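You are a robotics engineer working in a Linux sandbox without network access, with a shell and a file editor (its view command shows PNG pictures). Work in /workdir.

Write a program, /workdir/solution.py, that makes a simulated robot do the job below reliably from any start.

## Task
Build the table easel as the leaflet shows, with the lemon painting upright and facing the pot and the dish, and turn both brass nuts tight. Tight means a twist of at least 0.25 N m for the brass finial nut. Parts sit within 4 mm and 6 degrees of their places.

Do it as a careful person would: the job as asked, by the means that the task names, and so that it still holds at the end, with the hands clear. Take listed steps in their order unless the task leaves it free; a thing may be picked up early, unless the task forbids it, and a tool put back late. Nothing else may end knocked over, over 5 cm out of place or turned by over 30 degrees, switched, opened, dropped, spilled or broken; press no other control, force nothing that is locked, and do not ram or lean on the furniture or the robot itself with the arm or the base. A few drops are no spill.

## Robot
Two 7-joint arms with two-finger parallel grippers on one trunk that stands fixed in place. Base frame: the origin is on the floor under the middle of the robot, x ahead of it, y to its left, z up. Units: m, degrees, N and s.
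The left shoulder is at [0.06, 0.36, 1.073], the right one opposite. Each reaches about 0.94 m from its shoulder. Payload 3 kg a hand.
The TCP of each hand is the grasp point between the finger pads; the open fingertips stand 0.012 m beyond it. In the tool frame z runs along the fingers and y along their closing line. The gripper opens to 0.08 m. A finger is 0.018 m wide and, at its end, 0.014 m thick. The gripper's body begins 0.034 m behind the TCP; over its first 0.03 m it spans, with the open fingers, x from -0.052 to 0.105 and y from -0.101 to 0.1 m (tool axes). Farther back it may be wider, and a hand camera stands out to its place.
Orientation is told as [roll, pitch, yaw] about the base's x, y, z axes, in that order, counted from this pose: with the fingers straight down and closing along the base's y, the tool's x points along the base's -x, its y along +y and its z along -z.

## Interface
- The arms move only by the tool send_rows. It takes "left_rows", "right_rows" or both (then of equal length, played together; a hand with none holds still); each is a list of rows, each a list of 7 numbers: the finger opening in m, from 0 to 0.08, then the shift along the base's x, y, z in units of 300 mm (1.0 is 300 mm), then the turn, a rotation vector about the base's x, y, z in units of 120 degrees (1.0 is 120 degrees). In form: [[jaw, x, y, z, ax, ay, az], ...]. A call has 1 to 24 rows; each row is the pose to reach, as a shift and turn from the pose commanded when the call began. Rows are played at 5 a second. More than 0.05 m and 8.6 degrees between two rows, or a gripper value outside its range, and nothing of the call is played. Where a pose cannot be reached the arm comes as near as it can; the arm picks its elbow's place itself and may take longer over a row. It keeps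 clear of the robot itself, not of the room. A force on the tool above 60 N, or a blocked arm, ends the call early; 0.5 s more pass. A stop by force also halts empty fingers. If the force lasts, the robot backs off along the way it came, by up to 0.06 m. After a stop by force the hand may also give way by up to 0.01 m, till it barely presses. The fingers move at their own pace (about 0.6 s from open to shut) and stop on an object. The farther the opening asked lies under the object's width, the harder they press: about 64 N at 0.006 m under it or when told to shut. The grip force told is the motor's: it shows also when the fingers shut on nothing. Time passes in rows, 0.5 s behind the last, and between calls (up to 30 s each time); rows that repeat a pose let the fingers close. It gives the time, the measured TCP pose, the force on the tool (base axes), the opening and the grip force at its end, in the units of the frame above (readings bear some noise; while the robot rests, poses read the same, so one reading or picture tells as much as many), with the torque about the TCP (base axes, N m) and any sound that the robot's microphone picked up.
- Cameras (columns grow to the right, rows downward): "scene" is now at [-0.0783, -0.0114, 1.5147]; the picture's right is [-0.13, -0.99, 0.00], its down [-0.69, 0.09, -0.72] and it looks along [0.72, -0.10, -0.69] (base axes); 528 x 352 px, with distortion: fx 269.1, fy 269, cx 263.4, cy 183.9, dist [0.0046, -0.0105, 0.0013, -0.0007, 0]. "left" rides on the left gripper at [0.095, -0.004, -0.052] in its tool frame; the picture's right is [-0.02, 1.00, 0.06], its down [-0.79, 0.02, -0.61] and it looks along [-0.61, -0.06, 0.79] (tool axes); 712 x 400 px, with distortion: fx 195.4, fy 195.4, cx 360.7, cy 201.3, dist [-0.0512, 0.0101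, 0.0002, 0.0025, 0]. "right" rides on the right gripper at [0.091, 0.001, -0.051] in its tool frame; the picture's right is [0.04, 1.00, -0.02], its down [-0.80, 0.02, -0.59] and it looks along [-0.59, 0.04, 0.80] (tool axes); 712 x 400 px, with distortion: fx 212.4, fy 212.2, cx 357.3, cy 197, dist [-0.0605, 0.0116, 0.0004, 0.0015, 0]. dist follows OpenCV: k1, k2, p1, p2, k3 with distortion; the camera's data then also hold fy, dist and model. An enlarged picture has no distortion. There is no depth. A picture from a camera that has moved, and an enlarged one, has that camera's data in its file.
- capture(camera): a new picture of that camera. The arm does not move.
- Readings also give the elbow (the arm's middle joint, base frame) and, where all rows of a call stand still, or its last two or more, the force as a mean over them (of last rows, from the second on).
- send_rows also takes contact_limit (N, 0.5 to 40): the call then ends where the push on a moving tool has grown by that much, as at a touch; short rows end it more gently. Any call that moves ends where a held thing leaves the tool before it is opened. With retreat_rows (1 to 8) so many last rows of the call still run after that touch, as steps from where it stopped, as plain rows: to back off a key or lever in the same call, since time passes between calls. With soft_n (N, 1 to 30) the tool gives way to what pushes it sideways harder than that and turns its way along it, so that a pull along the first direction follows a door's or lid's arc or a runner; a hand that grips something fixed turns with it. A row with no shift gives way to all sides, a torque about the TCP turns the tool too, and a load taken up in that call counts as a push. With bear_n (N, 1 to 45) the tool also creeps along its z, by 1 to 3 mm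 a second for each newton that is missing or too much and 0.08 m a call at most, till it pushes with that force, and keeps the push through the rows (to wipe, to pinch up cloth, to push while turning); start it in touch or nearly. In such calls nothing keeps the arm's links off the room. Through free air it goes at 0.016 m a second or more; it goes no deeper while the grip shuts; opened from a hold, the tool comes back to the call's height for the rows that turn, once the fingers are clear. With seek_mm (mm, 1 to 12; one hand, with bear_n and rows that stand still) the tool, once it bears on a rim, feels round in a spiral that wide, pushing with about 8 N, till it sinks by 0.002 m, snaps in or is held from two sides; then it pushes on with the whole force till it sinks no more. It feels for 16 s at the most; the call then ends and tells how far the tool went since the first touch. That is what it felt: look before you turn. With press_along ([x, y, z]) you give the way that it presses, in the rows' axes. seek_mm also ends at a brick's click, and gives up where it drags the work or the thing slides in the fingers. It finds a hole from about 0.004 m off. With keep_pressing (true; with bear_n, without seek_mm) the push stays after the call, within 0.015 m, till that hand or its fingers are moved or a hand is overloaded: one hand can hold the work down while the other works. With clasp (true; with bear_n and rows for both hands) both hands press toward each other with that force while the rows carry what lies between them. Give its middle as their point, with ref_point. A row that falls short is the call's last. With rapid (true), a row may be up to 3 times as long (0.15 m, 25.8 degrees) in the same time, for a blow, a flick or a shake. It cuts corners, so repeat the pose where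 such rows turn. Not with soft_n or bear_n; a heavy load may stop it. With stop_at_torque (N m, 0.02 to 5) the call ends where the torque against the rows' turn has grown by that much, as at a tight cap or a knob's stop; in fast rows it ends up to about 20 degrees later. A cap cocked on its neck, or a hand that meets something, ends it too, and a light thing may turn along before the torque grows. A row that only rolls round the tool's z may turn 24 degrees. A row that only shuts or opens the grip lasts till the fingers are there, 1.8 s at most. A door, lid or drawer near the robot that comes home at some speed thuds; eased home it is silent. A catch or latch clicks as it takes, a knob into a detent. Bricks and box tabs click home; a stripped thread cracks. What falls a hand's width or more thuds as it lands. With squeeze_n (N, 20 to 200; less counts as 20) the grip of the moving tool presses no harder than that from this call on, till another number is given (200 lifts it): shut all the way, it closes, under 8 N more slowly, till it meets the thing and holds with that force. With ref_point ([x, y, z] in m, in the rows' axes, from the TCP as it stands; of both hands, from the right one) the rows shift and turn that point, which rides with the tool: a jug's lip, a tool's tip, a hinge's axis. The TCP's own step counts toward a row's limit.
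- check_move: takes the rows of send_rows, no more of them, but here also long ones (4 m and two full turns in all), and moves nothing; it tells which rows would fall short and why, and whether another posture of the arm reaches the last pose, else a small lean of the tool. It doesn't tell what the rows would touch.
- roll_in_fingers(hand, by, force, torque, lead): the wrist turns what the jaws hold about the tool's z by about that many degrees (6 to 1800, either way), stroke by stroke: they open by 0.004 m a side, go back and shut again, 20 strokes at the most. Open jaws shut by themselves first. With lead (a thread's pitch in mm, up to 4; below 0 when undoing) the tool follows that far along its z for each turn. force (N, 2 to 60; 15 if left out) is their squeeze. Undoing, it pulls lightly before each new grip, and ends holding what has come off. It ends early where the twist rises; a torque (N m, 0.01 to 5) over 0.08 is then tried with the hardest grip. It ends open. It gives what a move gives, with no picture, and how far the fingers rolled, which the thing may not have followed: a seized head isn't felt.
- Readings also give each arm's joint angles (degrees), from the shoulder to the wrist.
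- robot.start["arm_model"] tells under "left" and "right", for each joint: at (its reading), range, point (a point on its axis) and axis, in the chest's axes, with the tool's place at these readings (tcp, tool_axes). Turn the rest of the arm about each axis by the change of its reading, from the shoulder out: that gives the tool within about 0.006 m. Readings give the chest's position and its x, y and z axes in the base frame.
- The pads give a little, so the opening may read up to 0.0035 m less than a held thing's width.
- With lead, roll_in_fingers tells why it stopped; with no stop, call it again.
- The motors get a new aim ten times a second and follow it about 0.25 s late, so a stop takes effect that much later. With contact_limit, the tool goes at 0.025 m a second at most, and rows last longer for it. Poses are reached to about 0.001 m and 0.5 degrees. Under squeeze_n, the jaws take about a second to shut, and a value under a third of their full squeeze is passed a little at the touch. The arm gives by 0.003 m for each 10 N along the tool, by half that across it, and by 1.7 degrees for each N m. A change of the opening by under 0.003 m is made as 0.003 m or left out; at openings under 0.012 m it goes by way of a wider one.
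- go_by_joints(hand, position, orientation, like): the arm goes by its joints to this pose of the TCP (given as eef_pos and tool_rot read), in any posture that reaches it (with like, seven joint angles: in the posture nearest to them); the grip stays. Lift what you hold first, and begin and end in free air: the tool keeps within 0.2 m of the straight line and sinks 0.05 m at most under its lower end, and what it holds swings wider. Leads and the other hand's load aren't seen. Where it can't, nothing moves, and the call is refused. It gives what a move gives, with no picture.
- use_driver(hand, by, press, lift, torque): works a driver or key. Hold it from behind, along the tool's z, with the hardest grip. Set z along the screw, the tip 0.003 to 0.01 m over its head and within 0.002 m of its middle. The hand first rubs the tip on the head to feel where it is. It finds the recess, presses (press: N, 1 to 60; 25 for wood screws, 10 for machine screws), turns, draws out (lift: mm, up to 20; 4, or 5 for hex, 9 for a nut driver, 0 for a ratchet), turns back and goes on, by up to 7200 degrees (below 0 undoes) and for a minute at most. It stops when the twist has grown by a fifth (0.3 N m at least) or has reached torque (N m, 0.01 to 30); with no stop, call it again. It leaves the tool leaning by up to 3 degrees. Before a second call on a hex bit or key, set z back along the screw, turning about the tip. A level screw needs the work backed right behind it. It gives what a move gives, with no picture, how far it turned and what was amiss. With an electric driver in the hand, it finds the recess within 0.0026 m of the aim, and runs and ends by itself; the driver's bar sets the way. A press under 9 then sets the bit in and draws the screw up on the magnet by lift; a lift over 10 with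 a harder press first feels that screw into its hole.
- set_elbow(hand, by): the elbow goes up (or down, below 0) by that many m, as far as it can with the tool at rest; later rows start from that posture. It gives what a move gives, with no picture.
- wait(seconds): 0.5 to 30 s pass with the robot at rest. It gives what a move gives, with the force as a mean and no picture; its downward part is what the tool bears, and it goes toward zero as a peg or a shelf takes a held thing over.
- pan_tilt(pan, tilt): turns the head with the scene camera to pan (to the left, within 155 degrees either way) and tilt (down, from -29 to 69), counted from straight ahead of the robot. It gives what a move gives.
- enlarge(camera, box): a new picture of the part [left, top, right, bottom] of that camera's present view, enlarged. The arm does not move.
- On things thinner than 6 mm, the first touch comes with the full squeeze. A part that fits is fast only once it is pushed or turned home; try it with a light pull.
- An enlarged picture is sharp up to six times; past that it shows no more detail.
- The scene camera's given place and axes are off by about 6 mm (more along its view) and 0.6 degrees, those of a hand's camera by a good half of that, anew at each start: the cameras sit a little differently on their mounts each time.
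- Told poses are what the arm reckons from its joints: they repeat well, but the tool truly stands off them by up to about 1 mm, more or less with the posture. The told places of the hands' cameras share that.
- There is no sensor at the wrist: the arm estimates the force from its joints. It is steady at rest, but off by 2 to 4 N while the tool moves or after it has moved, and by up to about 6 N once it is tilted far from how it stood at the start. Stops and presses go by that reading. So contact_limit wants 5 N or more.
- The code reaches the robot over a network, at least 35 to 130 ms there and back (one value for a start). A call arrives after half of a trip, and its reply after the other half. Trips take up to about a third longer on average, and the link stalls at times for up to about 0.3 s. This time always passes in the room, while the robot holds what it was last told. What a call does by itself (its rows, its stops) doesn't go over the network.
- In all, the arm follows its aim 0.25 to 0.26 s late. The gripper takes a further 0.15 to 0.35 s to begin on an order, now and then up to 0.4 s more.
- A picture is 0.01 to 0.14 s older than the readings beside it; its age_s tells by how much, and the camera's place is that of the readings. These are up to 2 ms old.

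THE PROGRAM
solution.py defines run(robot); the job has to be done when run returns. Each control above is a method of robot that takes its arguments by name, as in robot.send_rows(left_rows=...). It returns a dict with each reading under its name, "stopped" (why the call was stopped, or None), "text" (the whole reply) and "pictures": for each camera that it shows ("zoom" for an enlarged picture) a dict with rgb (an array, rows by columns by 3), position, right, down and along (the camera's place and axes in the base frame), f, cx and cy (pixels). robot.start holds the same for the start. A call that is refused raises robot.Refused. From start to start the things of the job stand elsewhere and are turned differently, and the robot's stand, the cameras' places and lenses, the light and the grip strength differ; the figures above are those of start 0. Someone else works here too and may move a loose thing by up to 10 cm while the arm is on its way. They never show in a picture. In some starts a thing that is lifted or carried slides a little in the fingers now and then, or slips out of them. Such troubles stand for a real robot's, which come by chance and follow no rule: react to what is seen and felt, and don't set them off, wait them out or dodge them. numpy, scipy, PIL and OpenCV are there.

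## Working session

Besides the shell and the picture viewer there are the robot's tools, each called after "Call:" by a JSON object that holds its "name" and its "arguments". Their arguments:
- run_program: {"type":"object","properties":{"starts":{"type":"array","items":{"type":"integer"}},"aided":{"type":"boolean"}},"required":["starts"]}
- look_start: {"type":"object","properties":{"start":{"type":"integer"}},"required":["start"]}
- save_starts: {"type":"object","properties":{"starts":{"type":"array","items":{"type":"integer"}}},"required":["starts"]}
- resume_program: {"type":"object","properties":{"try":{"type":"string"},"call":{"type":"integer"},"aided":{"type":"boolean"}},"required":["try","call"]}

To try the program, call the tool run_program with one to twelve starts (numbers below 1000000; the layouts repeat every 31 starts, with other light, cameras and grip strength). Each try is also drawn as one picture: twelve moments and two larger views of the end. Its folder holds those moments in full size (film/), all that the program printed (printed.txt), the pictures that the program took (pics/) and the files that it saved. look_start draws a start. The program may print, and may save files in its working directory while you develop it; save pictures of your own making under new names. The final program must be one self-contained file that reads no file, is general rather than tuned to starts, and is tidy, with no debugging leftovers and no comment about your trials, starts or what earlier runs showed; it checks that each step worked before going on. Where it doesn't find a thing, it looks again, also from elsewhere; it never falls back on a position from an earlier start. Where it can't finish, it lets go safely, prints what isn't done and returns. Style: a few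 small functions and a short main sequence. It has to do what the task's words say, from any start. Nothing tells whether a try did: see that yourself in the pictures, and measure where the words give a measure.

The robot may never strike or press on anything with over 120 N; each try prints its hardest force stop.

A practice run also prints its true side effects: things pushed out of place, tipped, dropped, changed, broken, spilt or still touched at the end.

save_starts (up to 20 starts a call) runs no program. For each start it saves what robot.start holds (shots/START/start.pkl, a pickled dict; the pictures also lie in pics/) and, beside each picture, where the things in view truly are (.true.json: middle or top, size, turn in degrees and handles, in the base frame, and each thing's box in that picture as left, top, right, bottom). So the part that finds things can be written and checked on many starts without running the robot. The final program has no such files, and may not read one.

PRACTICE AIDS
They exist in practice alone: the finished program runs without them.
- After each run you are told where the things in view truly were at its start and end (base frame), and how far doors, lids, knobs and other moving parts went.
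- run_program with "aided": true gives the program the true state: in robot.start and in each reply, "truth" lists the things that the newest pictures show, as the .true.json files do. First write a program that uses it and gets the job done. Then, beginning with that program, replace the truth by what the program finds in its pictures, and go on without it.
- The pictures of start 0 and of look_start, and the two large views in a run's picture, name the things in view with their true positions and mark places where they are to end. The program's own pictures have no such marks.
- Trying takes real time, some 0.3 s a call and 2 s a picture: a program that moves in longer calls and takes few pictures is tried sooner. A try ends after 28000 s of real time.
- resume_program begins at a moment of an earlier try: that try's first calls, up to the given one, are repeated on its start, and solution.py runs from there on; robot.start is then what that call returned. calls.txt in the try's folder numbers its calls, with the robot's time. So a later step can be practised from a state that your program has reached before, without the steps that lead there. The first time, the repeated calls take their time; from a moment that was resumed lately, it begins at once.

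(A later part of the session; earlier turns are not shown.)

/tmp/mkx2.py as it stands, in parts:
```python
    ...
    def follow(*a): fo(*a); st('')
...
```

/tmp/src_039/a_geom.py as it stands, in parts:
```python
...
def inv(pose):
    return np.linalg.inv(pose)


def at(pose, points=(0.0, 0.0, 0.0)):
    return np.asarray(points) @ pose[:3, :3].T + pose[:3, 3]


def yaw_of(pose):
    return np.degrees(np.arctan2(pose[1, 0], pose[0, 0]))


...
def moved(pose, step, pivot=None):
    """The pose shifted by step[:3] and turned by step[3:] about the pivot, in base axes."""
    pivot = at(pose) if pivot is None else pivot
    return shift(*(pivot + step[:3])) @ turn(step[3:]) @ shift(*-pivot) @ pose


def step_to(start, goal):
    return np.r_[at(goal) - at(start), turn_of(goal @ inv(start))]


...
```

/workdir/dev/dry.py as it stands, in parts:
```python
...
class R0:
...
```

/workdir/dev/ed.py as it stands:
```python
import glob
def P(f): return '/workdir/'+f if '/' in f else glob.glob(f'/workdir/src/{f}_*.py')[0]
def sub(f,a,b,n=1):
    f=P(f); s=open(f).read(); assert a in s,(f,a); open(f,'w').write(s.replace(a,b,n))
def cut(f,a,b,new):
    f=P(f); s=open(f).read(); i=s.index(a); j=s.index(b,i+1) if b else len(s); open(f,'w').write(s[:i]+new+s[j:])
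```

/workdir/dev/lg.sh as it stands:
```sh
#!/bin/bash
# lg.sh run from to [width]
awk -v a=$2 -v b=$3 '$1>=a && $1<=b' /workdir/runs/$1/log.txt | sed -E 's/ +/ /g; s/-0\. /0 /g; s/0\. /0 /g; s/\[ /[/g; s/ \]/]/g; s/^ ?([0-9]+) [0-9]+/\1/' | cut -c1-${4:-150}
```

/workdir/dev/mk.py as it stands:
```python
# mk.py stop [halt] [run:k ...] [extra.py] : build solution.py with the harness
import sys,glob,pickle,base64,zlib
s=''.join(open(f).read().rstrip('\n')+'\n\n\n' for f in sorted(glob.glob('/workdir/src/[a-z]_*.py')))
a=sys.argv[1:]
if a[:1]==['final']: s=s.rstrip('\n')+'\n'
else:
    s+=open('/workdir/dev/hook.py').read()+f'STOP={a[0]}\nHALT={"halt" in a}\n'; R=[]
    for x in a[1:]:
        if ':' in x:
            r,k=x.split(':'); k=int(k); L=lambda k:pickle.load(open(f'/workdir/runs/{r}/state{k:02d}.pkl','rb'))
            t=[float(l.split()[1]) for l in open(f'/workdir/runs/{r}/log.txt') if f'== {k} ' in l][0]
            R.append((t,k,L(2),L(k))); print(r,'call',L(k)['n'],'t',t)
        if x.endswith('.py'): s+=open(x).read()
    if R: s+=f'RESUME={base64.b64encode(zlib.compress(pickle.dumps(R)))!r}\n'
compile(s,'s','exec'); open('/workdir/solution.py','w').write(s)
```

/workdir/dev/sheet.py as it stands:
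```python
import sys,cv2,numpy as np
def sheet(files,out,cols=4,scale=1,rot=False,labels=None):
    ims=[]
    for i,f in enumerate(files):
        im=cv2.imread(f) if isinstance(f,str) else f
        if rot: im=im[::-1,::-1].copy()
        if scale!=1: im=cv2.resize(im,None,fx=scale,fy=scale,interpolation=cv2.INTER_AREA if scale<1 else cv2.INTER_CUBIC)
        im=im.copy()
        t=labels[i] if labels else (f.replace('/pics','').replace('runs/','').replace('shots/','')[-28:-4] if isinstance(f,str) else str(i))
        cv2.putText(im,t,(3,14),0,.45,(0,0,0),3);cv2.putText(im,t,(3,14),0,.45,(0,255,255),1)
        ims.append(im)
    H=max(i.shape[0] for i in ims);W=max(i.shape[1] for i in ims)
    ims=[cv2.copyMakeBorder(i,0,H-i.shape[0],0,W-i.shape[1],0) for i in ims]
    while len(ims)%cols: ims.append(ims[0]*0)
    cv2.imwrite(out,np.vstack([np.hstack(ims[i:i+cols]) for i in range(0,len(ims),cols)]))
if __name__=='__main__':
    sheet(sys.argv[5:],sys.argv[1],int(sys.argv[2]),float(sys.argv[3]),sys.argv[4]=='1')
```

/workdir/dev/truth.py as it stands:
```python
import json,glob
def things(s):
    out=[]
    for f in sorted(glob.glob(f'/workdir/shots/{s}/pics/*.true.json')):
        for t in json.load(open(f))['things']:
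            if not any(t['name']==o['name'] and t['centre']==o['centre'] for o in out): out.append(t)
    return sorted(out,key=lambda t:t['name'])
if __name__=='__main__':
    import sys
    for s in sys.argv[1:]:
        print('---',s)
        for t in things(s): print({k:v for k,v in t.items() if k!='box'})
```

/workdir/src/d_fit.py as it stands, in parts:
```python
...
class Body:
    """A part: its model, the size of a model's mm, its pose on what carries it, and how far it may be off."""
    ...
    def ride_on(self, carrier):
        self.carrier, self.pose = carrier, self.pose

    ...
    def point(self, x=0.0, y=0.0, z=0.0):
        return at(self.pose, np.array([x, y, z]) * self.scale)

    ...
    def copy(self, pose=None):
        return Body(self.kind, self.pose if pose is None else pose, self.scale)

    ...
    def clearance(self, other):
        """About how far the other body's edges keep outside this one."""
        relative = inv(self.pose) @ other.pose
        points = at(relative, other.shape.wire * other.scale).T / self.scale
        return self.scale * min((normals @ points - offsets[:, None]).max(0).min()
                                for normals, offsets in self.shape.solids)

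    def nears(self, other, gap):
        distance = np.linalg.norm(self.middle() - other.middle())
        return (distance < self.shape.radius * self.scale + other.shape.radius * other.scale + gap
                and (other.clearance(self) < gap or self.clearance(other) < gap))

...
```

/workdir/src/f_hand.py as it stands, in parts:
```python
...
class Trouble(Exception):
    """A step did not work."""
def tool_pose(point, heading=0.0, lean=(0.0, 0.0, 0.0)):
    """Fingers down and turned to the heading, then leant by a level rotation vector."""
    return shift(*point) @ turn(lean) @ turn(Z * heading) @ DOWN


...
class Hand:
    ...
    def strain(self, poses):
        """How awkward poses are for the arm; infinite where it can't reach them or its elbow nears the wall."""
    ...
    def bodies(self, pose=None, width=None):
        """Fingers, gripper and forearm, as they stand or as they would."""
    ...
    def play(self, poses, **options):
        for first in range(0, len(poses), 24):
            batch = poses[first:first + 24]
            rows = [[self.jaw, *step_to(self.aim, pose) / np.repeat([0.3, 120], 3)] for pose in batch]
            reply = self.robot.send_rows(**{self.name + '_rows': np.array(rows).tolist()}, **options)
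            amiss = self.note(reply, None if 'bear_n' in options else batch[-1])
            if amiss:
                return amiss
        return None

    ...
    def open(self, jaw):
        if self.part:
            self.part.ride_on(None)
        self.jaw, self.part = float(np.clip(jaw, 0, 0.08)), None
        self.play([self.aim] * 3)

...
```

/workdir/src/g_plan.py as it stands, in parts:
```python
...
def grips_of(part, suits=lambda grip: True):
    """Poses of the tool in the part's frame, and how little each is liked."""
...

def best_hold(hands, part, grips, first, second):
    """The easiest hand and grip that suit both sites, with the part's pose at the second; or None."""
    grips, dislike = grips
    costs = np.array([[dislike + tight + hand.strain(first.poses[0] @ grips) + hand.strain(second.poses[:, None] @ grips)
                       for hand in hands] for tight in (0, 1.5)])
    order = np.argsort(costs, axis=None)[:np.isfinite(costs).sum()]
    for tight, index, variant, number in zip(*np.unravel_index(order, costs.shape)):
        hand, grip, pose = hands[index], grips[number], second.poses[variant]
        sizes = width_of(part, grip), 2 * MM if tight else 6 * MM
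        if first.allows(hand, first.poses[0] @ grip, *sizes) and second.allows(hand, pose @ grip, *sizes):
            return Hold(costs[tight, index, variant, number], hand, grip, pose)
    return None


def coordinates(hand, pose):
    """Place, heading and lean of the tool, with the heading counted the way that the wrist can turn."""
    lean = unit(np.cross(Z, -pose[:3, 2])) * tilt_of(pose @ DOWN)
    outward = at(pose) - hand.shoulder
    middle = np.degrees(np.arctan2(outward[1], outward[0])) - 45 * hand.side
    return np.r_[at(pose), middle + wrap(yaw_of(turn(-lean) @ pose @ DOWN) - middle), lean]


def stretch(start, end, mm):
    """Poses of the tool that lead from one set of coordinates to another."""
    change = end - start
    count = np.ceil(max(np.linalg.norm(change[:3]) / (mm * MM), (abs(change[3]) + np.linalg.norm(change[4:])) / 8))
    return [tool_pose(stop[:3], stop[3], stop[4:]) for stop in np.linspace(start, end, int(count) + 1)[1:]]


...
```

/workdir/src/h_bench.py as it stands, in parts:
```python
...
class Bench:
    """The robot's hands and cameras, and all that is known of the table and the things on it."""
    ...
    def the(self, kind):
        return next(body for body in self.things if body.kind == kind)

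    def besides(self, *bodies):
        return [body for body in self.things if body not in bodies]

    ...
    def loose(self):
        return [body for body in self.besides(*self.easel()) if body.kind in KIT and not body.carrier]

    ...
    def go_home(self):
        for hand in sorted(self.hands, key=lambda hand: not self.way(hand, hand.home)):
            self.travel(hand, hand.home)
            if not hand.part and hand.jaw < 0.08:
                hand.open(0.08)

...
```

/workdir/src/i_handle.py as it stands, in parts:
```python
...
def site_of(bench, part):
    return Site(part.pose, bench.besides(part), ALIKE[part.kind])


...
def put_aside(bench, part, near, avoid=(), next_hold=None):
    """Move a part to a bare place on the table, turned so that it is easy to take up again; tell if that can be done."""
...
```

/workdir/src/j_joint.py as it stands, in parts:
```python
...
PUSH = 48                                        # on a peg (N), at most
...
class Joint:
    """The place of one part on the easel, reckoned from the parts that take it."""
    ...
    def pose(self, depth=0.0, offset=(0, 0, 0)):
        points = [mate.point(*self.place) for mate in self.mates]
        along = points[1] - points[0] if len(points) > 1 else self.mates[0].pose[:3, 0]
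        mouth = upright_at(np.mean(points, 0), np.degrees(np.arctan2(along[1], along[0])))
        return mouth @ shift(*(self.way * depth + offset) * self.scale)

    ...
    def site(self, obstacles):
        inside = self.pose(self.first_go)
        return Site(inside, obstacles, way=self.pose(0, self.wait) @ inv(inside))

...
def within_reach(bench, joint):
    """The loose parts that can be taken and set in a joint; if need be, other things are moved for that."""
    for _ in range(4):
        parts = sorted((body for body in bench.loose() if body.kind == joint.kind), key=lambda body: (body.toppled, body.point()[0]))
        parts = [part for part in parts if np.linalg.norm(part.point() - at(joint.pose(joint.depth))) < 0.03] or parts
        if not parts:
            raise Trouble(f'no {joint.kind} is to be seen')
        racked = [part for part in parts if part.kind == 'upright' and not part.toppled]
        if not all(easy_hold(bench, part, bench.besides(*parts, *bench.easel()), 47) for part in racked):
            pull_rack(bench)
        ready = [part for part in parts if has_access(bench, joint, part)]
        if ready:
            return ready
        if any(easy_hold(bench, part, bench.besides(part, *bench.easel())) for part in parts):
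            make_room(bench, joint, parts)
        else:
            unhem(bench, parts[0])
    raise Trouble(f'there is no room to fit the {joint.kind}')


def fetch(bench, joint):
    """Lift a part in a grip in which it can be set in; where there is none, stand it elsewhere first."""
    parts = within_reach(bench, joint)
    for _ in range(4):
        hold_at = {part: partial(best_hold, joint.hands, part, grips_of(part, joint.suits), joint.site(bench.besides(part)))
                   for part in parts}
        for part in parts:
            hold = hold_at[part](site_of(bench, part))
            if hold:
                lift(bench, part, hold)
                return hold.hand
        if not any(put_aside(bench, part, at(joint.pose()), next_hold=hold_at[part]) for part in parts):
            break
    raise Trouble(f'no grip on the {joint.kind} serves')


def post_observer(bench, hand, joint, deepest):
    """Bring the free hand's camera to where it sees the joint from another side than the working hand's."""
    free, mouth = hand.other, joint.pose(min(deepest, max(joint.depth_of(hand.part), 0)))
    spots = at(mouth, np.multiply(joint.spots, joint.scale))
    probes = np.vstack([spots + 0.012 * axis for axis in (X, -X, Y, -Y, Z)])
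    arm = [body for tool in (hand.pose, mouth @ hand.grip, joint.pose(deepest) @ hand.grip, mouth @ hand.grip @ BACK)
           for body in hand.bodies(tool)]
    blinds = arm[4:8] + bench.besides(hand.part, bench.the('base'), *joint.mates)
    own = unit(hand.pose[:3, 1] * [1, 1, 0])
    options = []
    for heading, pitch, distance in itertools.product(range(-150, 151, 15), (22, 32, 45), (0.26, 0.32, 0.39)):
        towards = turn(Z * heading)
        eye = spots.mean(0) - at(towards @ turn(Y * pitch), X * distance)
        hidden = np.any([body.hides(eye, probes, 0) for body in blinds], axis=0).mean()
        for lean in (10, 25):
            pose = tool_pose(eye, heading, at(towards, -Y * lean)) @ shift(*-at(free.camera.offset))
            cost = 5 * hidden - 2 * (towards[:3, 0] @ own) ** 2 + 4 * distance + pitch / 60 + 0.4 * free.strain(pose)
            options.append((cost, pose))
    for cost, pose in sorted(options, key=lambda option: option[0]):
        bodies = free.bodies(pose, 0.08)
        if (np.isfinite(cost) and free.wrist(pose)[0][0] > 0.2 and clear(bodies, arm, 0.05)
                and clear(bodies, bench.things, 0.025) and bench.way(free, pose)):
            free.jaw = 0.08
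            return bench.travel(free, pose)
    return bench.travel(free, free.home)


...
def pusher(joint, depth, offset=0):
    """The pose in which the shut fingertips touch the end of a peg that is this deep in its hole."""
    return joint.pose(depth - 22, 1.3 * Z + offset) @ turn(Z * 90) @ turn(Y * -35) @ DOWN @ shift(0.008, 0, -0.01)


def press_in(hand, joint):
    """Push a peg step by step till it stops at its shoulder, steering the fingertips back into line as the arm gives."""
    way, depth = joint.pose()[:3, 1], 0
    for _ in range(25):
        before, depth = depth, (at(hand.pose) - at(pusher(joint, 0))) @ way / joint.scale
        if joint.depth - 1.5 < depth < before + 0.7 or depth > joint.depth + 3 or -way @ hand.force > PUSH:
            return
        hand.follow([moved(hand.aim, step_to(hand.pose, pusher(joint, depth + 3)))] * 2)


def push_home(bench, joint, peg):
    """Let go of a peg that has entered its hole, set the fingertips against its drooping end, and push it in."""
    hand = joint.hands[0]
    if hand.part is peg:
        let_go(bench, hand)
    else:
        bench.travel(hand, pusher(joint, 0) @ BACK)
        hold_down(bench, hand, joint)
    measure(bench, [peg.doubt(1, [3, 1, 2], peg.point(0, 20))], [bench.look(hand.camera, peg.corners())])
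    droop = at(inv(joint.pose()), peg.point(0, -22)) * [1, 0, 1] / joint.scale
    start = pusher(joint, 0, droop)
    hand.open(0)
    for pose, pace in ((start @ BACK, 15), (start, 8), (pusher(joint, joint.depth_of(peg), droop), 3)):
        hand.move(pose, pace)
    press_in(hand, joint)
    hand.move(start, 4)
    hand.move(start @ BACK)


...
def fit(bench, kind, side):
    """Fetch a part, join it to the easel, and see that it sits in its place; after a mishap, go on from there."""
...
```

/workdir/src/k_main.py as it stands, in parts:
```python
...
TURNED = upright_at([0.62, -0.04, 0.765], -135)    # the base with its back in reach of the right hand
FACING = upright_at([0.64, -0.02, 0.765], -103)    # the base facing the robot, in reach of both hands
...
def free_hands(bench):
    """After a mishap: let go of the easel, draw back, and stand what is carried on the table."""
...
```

```bash
cd /workdir/dev; cat > /tmp/e.py <<'EOF'
from ed import *
cut('j','def press_in(','def push_home(','''def press_in(hand, joint):
    """Push a peg step by step till its shoulder bears, steering the fingertips back into line as the arm gives."""
    way, friction = joint.pose()[:3, 1], 25
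    for _ in range(30):
        depth, force = (at(hand.pose) - at(pusher(joint, 0))) @ way / joint.scale, -way @ hand.force
        if depth < joint.depth - 2:
            friction = max(friction, force)
        if force > min(friction + 6, PUSH) or depth > joint.depth + 8:
            return
        hand.follow([moved(hand.aim, step_to(hand.pose, pusher(joint, depth + 3)))] * 2)


''')
EOF
PYTHONPATH=. python /tmp/e.py; python mk.py 99; cat dry.py; cat fj.py; cat dsum.sh par.sh; dev/lg.sh 2>/dev/null; ./lg.sh 054_start246 0 298 150 | grep -v "meas\|feel\|line"
```

```text
import lib
from lib import *
from s1 import NAME
class R0:
    def __init__(s,st): s.start=st
    def capture(s,camera): return s.start
    def pan_tilt(s,**k): pass
CHECK=True; OUT=[]; ROWS=[0]
def play(h,poses,**k):
    p0=h.aim
    if not len(poses): return
    for p in poses:
        assert apart(p0,p,50,8.6)<1,(step_to(p0,p)); p0=p
        w,t=h.wrist(p)
        if np.linalg.norm(w-h.shoulder)>.715 or abs(t)>164: OUT.append('!reach'); break
    if CHECK:
        hit={f'!{a.kind[:2]}-{o.kind}' for p in [*poses[::3],poses[-1]] for a in h.bodies(p,h.width)[2:] for o in B.besides(h.part) if not(h.part and o.carrier is h.part) and a.nears(o,0.001)}
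        import traceback; wh='@'+'/'.join(f.name for f in traceback.extract_stack()[-5:-1]); OUT.extend(x+wh for x in hit if x+wh not in OUT[-3:])
    ROWS[0]+=len(poses)+3; h.pose=h.aim=poses[-1]
    if not h.part: h.width=h.jaw
Hand.play=play
def swing(h,p): ROWS[0]+=7; h.pose=h.aim=p
Hand.swing=swing
lib.sight=lambda *a:None
def shows(b,p,j,play=0): p.ride_on(None); p.pose=j.pose(j.depth); return True
lib.shows_up=shows
def feel(h,goal,newtons=7):
    if newtons==6: h.play([shift(0,0,-.0015)@h.aim]); return True
    if h.part:
        low=h.part.copy(goal@inv(h.grip)).corners()[:,2].min()-B.level
        if low<0: h.play(between(h.aim,shift(0,0,-low)@goal,2,2)); return True
    h.play(between(h.aim,goal,2,2)); return False
Hand.feel=feel
def shut_on(h,part,width):
    h.jaw=0;h.width=width;h.part=part;part.ride_on(h); g=h.grip
    OUT.append(f"{h.name[0].upper()}{part.kind[:2]}{tilt_of(g@DOWN):.0f}"+(f'z{g[2,3]/part.scale:.0f}x{g[0,3]/part.scale:.0f}' if part.kind=='painting' else ''))
Hand.shut_on=shut_on
Bench.look=lambda *a:None
lib.measure=lambda *a:None
def review(b):
    b.go_home()
lib.review=review
lib.FINISHES['nut']=lambda b,j,n:take_end(b,j.hands[0],b.fitted['clamp',0])
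ti=lib.try_in
lib.try_in=lambda h,j,c:advance(h,j,17,22) if j.kind=='peg' else ti(h,j,c)
lib.entry_depth=lambda h,j:0
def world(s):
    T=TT(s); sc=T['easel base'][0]['size'][0]/210; z=T['easel base'][0]['centre'][2]-13*sc; B=[Body('table',shift(.5,-.48,z),MM)]
    for k,n in NAME.items():
        for t in T.get(n,[]):
            b=Body(k,upright_at(t['centre'],t['yaw']),sc); b.pose=b.frame(*-b.shape.middle); b.pose[2,3]=z+sc*{'base':26,'upright':5,'brace':30,'peg':4,'painting':4}.get(k,0); B.append(b)
    U=[b for b in B if b.kind=='upright']; d=U[0].point()-U[1].point(); d*=-np.sign(d[1]); p=(U[0].point()+U[1].point())/2; p[2]=z
    B.append(Body('rack',upright_at(p,np.degrees(np.arctan2(d[1],d[0])))@shift(0,-33*sc),sc))
    B.append(Body('stand',[b for b in B if b.kind=='painting'][0].frame(0,0,-4),sc))
    B[0].pose[1,3]=min(-.33,min(b.point()[1] for b in B[1:])-.075); B[0].pose[0,3]=min(.55,min(b.point()[0] for b in B[1:])-.045)
    B.append(Body('leaflet',B[0].frame(430,600)@turn(-Z*90),MM))
    return B,sc,z
def survey(b):
    global B; B=b; b.things,b.scale,b.level=world(S)
lib.survey=survey
po=lib.post_observer
def post(b,h,j,d):
    po(b,h,j,d); o=h.other
    if apart(o.aim,o.home,1,1)<1: OUT.append('(noobs)')
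lib.post_observer=post
rt=lib.route
def why(hand,pose,obst,arm):
    bs=hand.bodies(pose,max(hand.width,hand.jaw))+([hand.part.copy(pose@inv(hand.grip))] if hand.part else [])
    return coordinates(hand,pose).round(2),float(hand.strain(pose)),[(a.kind,o.kind) for a in bs for o in [*obst,*arm] if a.nears(o,0)]
def travel(b,hand,goal,tr=Bench.travel):
    try: tr(b,hand,goal)
    except Trouble: OUT.append(str([why(hand,p,b.besides(hand.part),hand.other.bodies()) for p in (hand.aim,shift(0,0,.025)@hand.aim,goal,shift(0,0,.05)@goal,shift(0,0,.1)@goal)])); raise
Bench.travel=travel
def attempt(b,step,*a):
    try:
        if step is not survey: review(b)
        step(b,*a)
        if step is lib.slide_base: p=b.the('base').pose; OUT.append(f'[{p[0,3]:.2f} {p[1,3]:.2f} {yaw_of(p):.0f}]')
    except Trouble as e: OUT.append(f'FAIL {step.__name__} {a if step is fit else ""} {e}'); raise StopIteration
lib.attempt=attempt
st=pickle.load(open(f'/workdir/shots/0/start.pkl','rb'))
if __name__=='__main__':
  for S in map(int,sys.argv[1:]):
    OUT.clear(); ROWS[0]=0; t0=time.time()
    try: lib.run(R0(st))
    except StopIteration: pass
    print(S,f'{time.time()-t0:.0f}s {ROWS[0]/5:.0f}',*OUT,flush=True)
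import dry,lib
from dry import *
mr=lib.make_room
def room(b,j,parts):
    p=parts[0]; s=j.site(b.besides(p)); f=lambda h:h and (h.hand.name,round(h.cost,1),round(tilt_of(h.grip@DOWN)))
    print(dry.S,j.kind,p.point().round(3),'seat',f(best_hold(j.hands,p,grips_of(p,j.suits),s,s)),'take',f(easy_hold(b,p,s.obstacles)),end=' '); mr(b,j,parts); q=b.the('base').pose; print('->',q[:2,3]*1e3,round(yaw_of(q)))
lib.make_room=room
tr=Bench.travel
def travel(b,h,g):
    if not b.way(h,g) and h.part:
        ends=np.array([coordinates(h,h.aim),coordinates(h,g)]); print(ends)
        for e in ends:
          for dz in (0,.04,.08,.12,.2):
            p=tool_pose(e[:3]+dz*Z,e[3],e[4:]); bs=h.bodies(p,h.width)+[h.part.copy(p@inv(h.grip))]
            print(dz,h.strain(p).round(1),[(a.kind,o.kind) for a in bs for o in b.besides(h.part) if a.nears(o,.018)])
        print(h.strain(np.array(stretch(ends[0]+[0,0,.12,0,0,0,0],ends[1]+[0,0,.12,0,0,0,0],40))).round(1))
    tr(b,h,g)
Bench.travel=travel
for dry.S in map(int,sys.argv[1:]):
    OUT.clear()
    try: lib.run(R0(st))
    except StopIteration: pass
#!/bin/bash
awk '{s=$1" "$2" "$3; n=0; for(i=4;i<=NF;i++){ if($i ~ /^[LR][a-z][a-z][0-9]/) n++; if($i ~ /!|FAIL|noobs/ && $i !~ /gr-upright|advance.feel|let_go.open/) s=s" "$i}; print s, "n"n}' $1 | tr '\n' ';'; grep FAIL $1 | sed -E 's/![^ ]*//g; s/array|[0-9]{9,}//g; s/ +/ /g' | cut -c1-600
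#!/bin/bash
# par.sh script args... : split args over two processes
export OMP_NUM_THREADS=1 OPENBLAS_NUM_THREADS=1; s=$1; shift; A=(); B=(); i=0
for x in "$@"; do if ((i++%2)); then B+=($x); else A+=($x); fi; done
timeout 560 python $s ${A[@]} > /tmp/a.txt 2>&1 & timeout 560 python $s ${B[@]} > /tmp/b.txt 2>&1; wait; cat /tmp/a.txt /tmp/b.txt | grep -v '^ *[~^]*$'
4 == 1 survey real 3 cpu 0
11 seat left [-1.7 0.4 3.4 0 -0.1 -0.3]
12 seat right [-1.8 1.5 3.7 0 -0.1 0.1]
50 scale 0.9698758096949105 level 0.748 [] basT[-0.3 -0.3 -0.3]t0 tab lea rac sta paiT[-0.2 -0.2 -1.]t0 ledT[0 0 -0.3]t0 claT[-0.8 0.2 0]t0 raiT[-1.1 
50 == 2 slide_base real 106 cpu 18
57 put_aside nut
66 grip right nut 21.9/22.9 [0.4 0.2 14.1] [42.8 0.1 -0.1 0] 58.6
91 grip left base 15.3/16.5 [-4.3 -59.1 5.9] [10.5 0.1 0.1 0] 59.3
105 == 3 fit upright -1 real 184 cpu 21
115 grip left upright 15.4/15.4 [9. 0.1 180.2] [-49.1 -11.5 -9.8 0] 59.2
141 advance upright from [-0.1 -0.3 2.1 0 -0.1 0] to 27 got 20.1
147 SITS upright [0 -0.2 0 0 0.1 0.3]
147 == 4 fit upright 1 real 250 cpu 22
169 grip right upright 15.5/15.4 [0.5 0.2 186.2] [46.5 15.1 -14.2 0] 59.0
195 advance upright from [0 -0.1 2.5 0 0 0.3] to 27 got 20.2
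201 SITS upright [0.1 0 0.5 -0.1 -0.1 0.2]
201 == 5 fit brace -1 real 343 cpu 24
217 put_aside brace
227 grip right brace 11.0/11.6 [0.1 -12.3 33.6] [43.9 -7. 7.4 0] 58.8
257 grip right brace 11.6/11.6 [-0.3 7.9 18.1] [150 12.1 21.9 0] 58.7
278 advance brace from [0.2 0 2.5 -0.1 -0.2 0.3] to 16 got 9.5
282 SITS brace [0.2 0 0.1 -0.4 0.1 -0.2]
282 == 6 fit brace 1 real 498 cpu 40
298 put_aside brace
```

```bash
cd /workdir/dev; cat lib.py | head -20; cat > fs.py <<'EOF'
# fs.py RUN K kind side : dry run of one step from a saved state
import dry,lib
from dry import *
def load(run,k):
    s=pickle.load(open(f'/workdir/runs/{run}/state{int(k):02d}.pkl','rb')); B=dry.B=Bench(R0(st))
    B.things=[Body(k,p,sc) for k,p,sc,_ in s['things']]
    for b,t in zip(B.things,s['things']):
        if t[3] is not None: b.ride_on(B.things[t[3]])
    B.fitted={k:B.things[i] for k,i in s['fitted'].items()}; B.missing=s['missing']; B.level=s['level']; B.scale=s['scale']
    for h in B.hands: h.pose=h.aim=h.home
    B.stance=(TURNED,partial(brace_strain,B.hands[1])) if int(k)<7 else (FACING,facing_strain)
    return B
if __name__=='__main__':
    B=load(*sys.argv[1:3]); p=B.the('base').pose; print('base',at(p)*1e3,yaw_of(p),'table',B.the('table').point()*1e3,yaw_of(B.the('table').pose))
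    lf=lib.lift
    def lift(b,p,h): print('lift',p.kind,p.point()*1e3,h.hand.name,round(h.cost,1)); lf(b,p,h)
    lib.lift=lift
    tr=Bench.travel
    def travel(b,h,g):
        if not b.way(h,g) and h.part:
            ends=np.array([coordinates(h,h.aim),coordinates(h,g)]); print(ends*[1e3,1e3,1e3,1,1,1,1])
            for e in ends:
              for dz in (0,.04,.08,.12,.2):
                p=tool_pose(e[:3]+dz*Z,e[3],e[4:]); bs=h.bodies(p,h.width)+[h.part.copy(p@inv(h.grip))]
                print(dz,h.strain(p).round(1),[(a.kind,o.kind,round(a.clearance(o)*1e3)) for a in bs for o in b.besides(h.part)+h.other.bodies() if a.nears(o,.018)])
            print(h.strain(np.array(stretch(ends[0]+[0,0,.12,0,0,0,0],ends[1]+[0,0,.12,0,0,0,0],40))).round(1))
        tr(b,h,g)
    Bench.travel=travel
    j=Joint(B,sys.argv[3],int(sys.argv[4])); p=[b for b in B.loose() if b.kind==j.kind][0]; s=j.site(B.besides(p))
    for h in B.hands: x=best_hold([h],p,grips_of(p,j.suits),s,s); print('seat',h.name,x and (round(x.cost,1),coordinates(h,x.pose@x.grip)[3:]))
    try: fit(B,sys.argv[3],int(sys.argv[4]))
    except Trouble as e: print('FAIL',e)
    print(*[o[:80] for o in OUT])
EOF
OMP_NUM_THREADS=1 python fs.py 054_start246 6 brace 1
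```

```text
import glob,json,sys,os,pickle,time
sys.path.insert(0,'/workdir/dev')
from sheet import sheet
from truth import things
for f in sorted(glob.glob('/workdir/src/[a-z]_*.py')): exec(compile(open(f).read(),f,'exec'))
np.set_printoptions(precision=2,suppress=True,linewidth=170)
def loadpic(f):
    p=json.load(open(f[:-4]+'.json')); p['rgb']=cv2.imread(f)[:,:,::-1]; return p
def zooms(run): return sorted(glob.glob(f'/workdir/runs/{run}/pics/*zoom.png'),key=lambda f:int(os.path.basename(f).split('_')[0]))
def draw(view,bodies,others=(),k=1):
    im=np.clip(view.rgb[:,:,::-1],0,255).astype(np.uint8).copy()
    if k!=1: im=cv2.resize(im,None,fx=k,fy=k,interpolation=cv2.INTER_CUBIC)
    for j,b in enumerate(bodies):
        _,px,n,_=b.outline(view,[*bodies,*others])
        for p in px: cv2.circle(im,tuple(np.rint(((p+.5)*k-.5)*8).astype(int)),9,[(0,255,0),(255,0,255),(255,255,0),(0,0,255)][j%4],-1,cv2.LINE_AA,3)
    return im if view.camera.name=='scene' else im[::-1,::-1].copy()
def TT(s):
    T={}
    for t in things(s%31): T.setdefault(t['name'],[]).append(t)
    return T
base [592.73  21.63 773.22] -140.83977081976587 table [ 562.41 -346.13  748.  ] 6.357156260390041
seat left (np.float64(6.8), array([-230.84,   19.38,   15.79,   -0.  ]))
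seat right (np.float64(2.4), array([129.16,  23.26,  18.94,  -0.  ]))
lift brace [785.83 -91.91 777.31] right 4.9
lift brace [700.  180.  757.7] left 5.5
[[ 707.76  180.    815.16 -180.      0.     25.     -0.  ]
 [ 582.82  -81.39  814.92 -230.84   19.38   15.79   -0.  ]]
0 1.2 []
0.04 1.2 []
0.08 1.3 []
0.12 1.4 []
0.2 2.2 []
0 2.7 [('gripper', 'upright', 9), ('brace', 'base', 15), ('brace', 'upright', 7)]
0.04 2.7 [('gripper', 'upright', 8), ('brace', 'upright', 7)]
0.08 2.7 [('gripper', 'upright', 12), ('brace', 'upright', 7)]
0.12 2.8 [('brace', 'upright', 7)]
0.2 inf [('forearm', 'gripper', 6)]
[1.1 1.  1.1 1.1 1.2 1.4 1.5 1.7 2.1 2.8]
FAIL left hand: there is no clear way
Rbr40 Lbr25 [(array([   0.71,    0.18,    0.82, -180.  ,    0.  ,   25.  ,   -0.  ]), 1.2349
```

```bash
cd /workdir/dev; cat > /tmp/e.py <<'EOF'
from ed import *
cut('j','def fetch(','def post_observer(','''def fetch(bench, joint):
    """Lift a part in a grip in which it can be set in; where there is none, or only an awkward one, stand it elsewhere first."""
    parts = within_reach(bench, joint)
    for limit in (8, 10, np.inf, np.inf, np.inf):
        hold_at = {part: partial(best_hold, joint.hands, part, grips_of(part, joint.suits), joint.site(bench.besides(part)),
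                                 limit=limit) for part in parts}
        for part in parts:
            hold = hold_at[part](site_of(bench, part))
            if hold:
                lift(bench, part, hold)
                return hold.hand
        if not any(put_aside(bench, part, at(joint.pose()), next_hold=hold_at[part]) for part in parts) and np.isinf(limit):
            break
    raise Trouble(f'no grip on the {joint.kind} serves')


''')
sub('g','def best_hold(hands, part, grips, first, second):','def best_hold(hands, part, grips, first, second, limit=np.inf):')
sub('g','[:np.isfinite(costs).sum()]','[:(costs < limit).sum()]')
sub('dev/dry.py','ti=lib.try_in','''lf0=lib.lift
def lift0(b,p,h):
    if h.cost>6.5: OUT.append(f'!{p.kind[:2]}{h.cost:.0f}')
    lf0(b,p,h)
lib.lift=lift0
ti=lib.try_in''')
sub('dev/fs.py','''    try: fit(B,sys.argv[3],int(sys.argv[4]))
    except Trouble as e: print('FAIL',e)''','''    for _ in range(4):
        try: fit(B,sys.argv[3],int(sys.argv[4])); break
        except Trouble as e: print('FAIL',e); free_hands(B); B.go_home()''')
EOF
PYTHONPATH=. python /tmp/e.py; time OMP_NUM_THREADS=1 python fs.py 054_start246 6 brace 1 | grep -v '^0'
```

```text
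base [592.73  21.63 773.22] -140.83977081976587 table [ 562.41 -346.13  748.  ] 6.357156260390041
seat left (np.float64(6.8), array([-230.84,   19.38,   15.79,   -0.  ]))
seat right (np.float64(2.4), array([129.16,  23.26,  18.94,  -0.  ]))
lift brace [785.83 -91.91 777.31] right 4.9
lift brace [700.  180.  757.7] left 5.5
[[ 707.76  180.    815.16 -180.      0.     25.     -0.  ]
 [ 582.82  -81.39  814.92 -230.84   19.38   15.79   -0.  ]]
[1.1 1.  1.1 1.1 1.2 1.4 1.5 1.7 2.1 2.8]
FAIL left hand: there is no clear way
lift brace [700.  180.  757.7] left 7.8
[[ 696.12  186.72  815.16  -60.    -21.65  -12.5     0.  ]
 [ 582.82  -81.39  814.92 -230.84   19.38   15.79   -0.  ]]
[0.7 0.6 0.5 0.5 0.4 0.4 0.3 0.3 0.3 0.3 0.3 0.2 0.3 0.3 0.3 0.3 0.3 0.4 0.4 0.5 0.5 0.6 0.8 1.1 1.6 2.2 3.  3.7]
FAIL left hand: there is no clear way
lift brace [700.  180.  757.7] left 0.2
lift brace [700.  180.  757.7] right 3.6
[[687.39 180.   814.48  -0.    -0.   -30.     0.  ]
 [585.88 -85.15 814.24 129.16  23.26  18.94  -0.  ]]
[1.6 1.3 1.  0.7 0.6 0.4 0.3 0.3 0.2 0.2 0.2 0.2 0.3 0.3 0.3 0.4 0.5 0.6 0.7 0.8 0.9 1.  1.2]
Rbr40 Lbr25 [(array([   0.71,    0.18,    0.82, -180.  ,    0.  ,   25.  ,   -0.  ]), 1.2349 !br8 Lbr25 [(array([  0.7 ,   0.19,   0.82, -60.  , -21.65, -12.5 ,   0.  ]), 0.77644627651 Lbr0 Rbr30
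real	0m58.394s
user	0m55.683s
sys	0m0.080s
```

```bash
cd /workdir; grep -n -B3 -A3 "passed its limit" runs/054_start226/log.txt | cut -c1-200; grep -c "leant on" runs/054_*/log.txt | tr '\n' ' '; for r in 221 223 236; do dev/lg.sh 054_start$r 100 150 170 | grep -B3 -A1 '!!'; done; dev/lg.sh 054_start220 1225 1275 170
```

```text
69- 333   435   feel left False short [ 0.1 -0.7 -0. ] F [2.1, 1.0, 2.7]
70- 335   438   feel left True short [ 0.1 -0.9 -5.1] F [1.2, 0.7, 2.5]
71- 336   439  grip left base 15.4/16.7 [ -5.  -59.6   6.2] [-48.7  -0.1   0.    0. ] 35.2
72: 338   446    > send_rows stopped in row 1 (left hand): the force on the tool passed its limit at 60 N (the readings are from after the stop)
73- 347   457 == 8 fit peg -1 real 559 cpu 32
74- 349   457  put_aside peg
75- 354   466   meas | peg [-0.7  0.6  0.   0.   0.   0.3] a91T[-0.5  0.5  0.2]t0
runs/054_start217/log.txt:0 runs/054_start220/log.txt:0 runs/054_start221/log.txt:0 runs/054_start223/log.txt:0 runs/054_start224/log.txt:0 runs/054_start225/log.txt:0 runs/054_start226/log.txt:0 runs/054_start228/log.txt:0 runs/054_start230/log.txt:0 runs/054_start236/log.txt:0 runs/054_start244/log.txt:0 runs/054_start246/log.txt:0 107 feel left False short [0 0 -0.3] F [0.0, 1.1, 1.7]
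109 feel left True short [-0.1 -0.2 -5.4] F [-1.7, 1.3, 2.5]
110 grip left base 14.9/16.4 [-4.7 -58.9 6.5] [10.5 -0.1 0.1 0] 59.1
124 !! TROUBLE the base did not follow the hand ['<module>', 'run', 'attempt', 'slide_base']
124 free_hands
131 feel left True short [-0.1 0.4 -5.3] F [-0.1, 0.0, 0.6]
132 grip left base 15.1/16.3 [-4.7 -58.8 6.3] [-0.3 0 0.1 0] 49.1
134 > send_rows stopped in row 13 (left hand): the held thing left the tool
134 !! TROUBLE the base slipped in the fingers ['slide_base', 'follow', 'play', 'note']
134 free_hands
117 feel left True short [0.2 0.5 -5.7] F [-0.6, 0.6, 1.3]
118 grip left base 15.2/16.4 [-5.5 -59.2 6.4] [23.3 0 0.1 0] 49.2
120 > send_rows stopped in row 7 (left hand): the held thing left the tool
120 !! TROUBLE the base slipped in the fingers ['slide_base', 'follow', 'play', 'note']
120 free_hands
--
141 feel left True short [-0.1 -0.1 -5.6] F [0.8, 1.1, -1.4]
142 grip left base 15.2/16.4 [-4.9 -59.1 6.4] [-10.5 0.1 -0.1 0] 49.3
144 > send_rows stopped in row 6 (left hand): the held thing left the tool
144 !! TROUBLE the base slipped in the fingers ['slide_base', 'follow', 'play', 'note']
144 free_hands
1244 TIGHT 0.47 83 54.0
1247 !! TROUBLE left hand: the fingers missed the nut ['fit', 'screw_tight', 'tighten', 'shut_on']
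1247 grip left nut 12.0/22.1 [-2. -3.4 18.7] [-43.7 -0.1 0.1 0] 68.2
1247 free_hands
1268 meas | bas [0.2 -1. -1. 0 0 0.4] a80,87T[1.1 -0.7 0]t0 | nut [-0.5 -0.2 -8.2 0 0 0.3] a67,72T[0.8 0.7 -2.9]t180
1268 meas | upr [0 0 0 0 0 -0.] a86,80T[0.1 0.1 0]t0
1268 SITS nut [-0.5 -0.4 -3. 0 0 -0.1]
1274 meas | nut [0.5 0 0 0 0 1.3] a63T[1.3 0.7 -2.9]t180
```

```bash
cd /workdir/dev; cat > /tmp/e.py <<'EOF'
from ed import *
sub('h','''        return next(body for body in self.things if body.kind == kind)
''','''        for body in self.things:
            if body.kind == kind:
                return body
        raise Trouble(f'the {kind} is not to be seen')
''')
sub('f','''            reply = self.robot.send_rows(**{self.name + '_rows': np.array(rows).tolist()}, **options)
''','''            try:
                reply = self.robot.send_rows(**{self.name + '_rows': np.array(rows).tolist()}, **options)
            except self.robot.Refused as refusal:
                return str(refusal)
''')
sub('dev/dry.py','lf0=lib.lift','''pr0=lib.pull_rack
lib.pull_rack=lambda b:(OUT.append('!pull'),pr0(b))
lf0=lib.lift''')
EOF
PYTHONPATH=. python /tmp/e.py; python mk.py 99; export OMP_NUM_THREADS=1 OPENBLAS_NUM_THREADS=1; nohup python dry.py $(seq 0 30) > /tmp/dryA.txt 2>&1 &
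```

```text
(no output)
```

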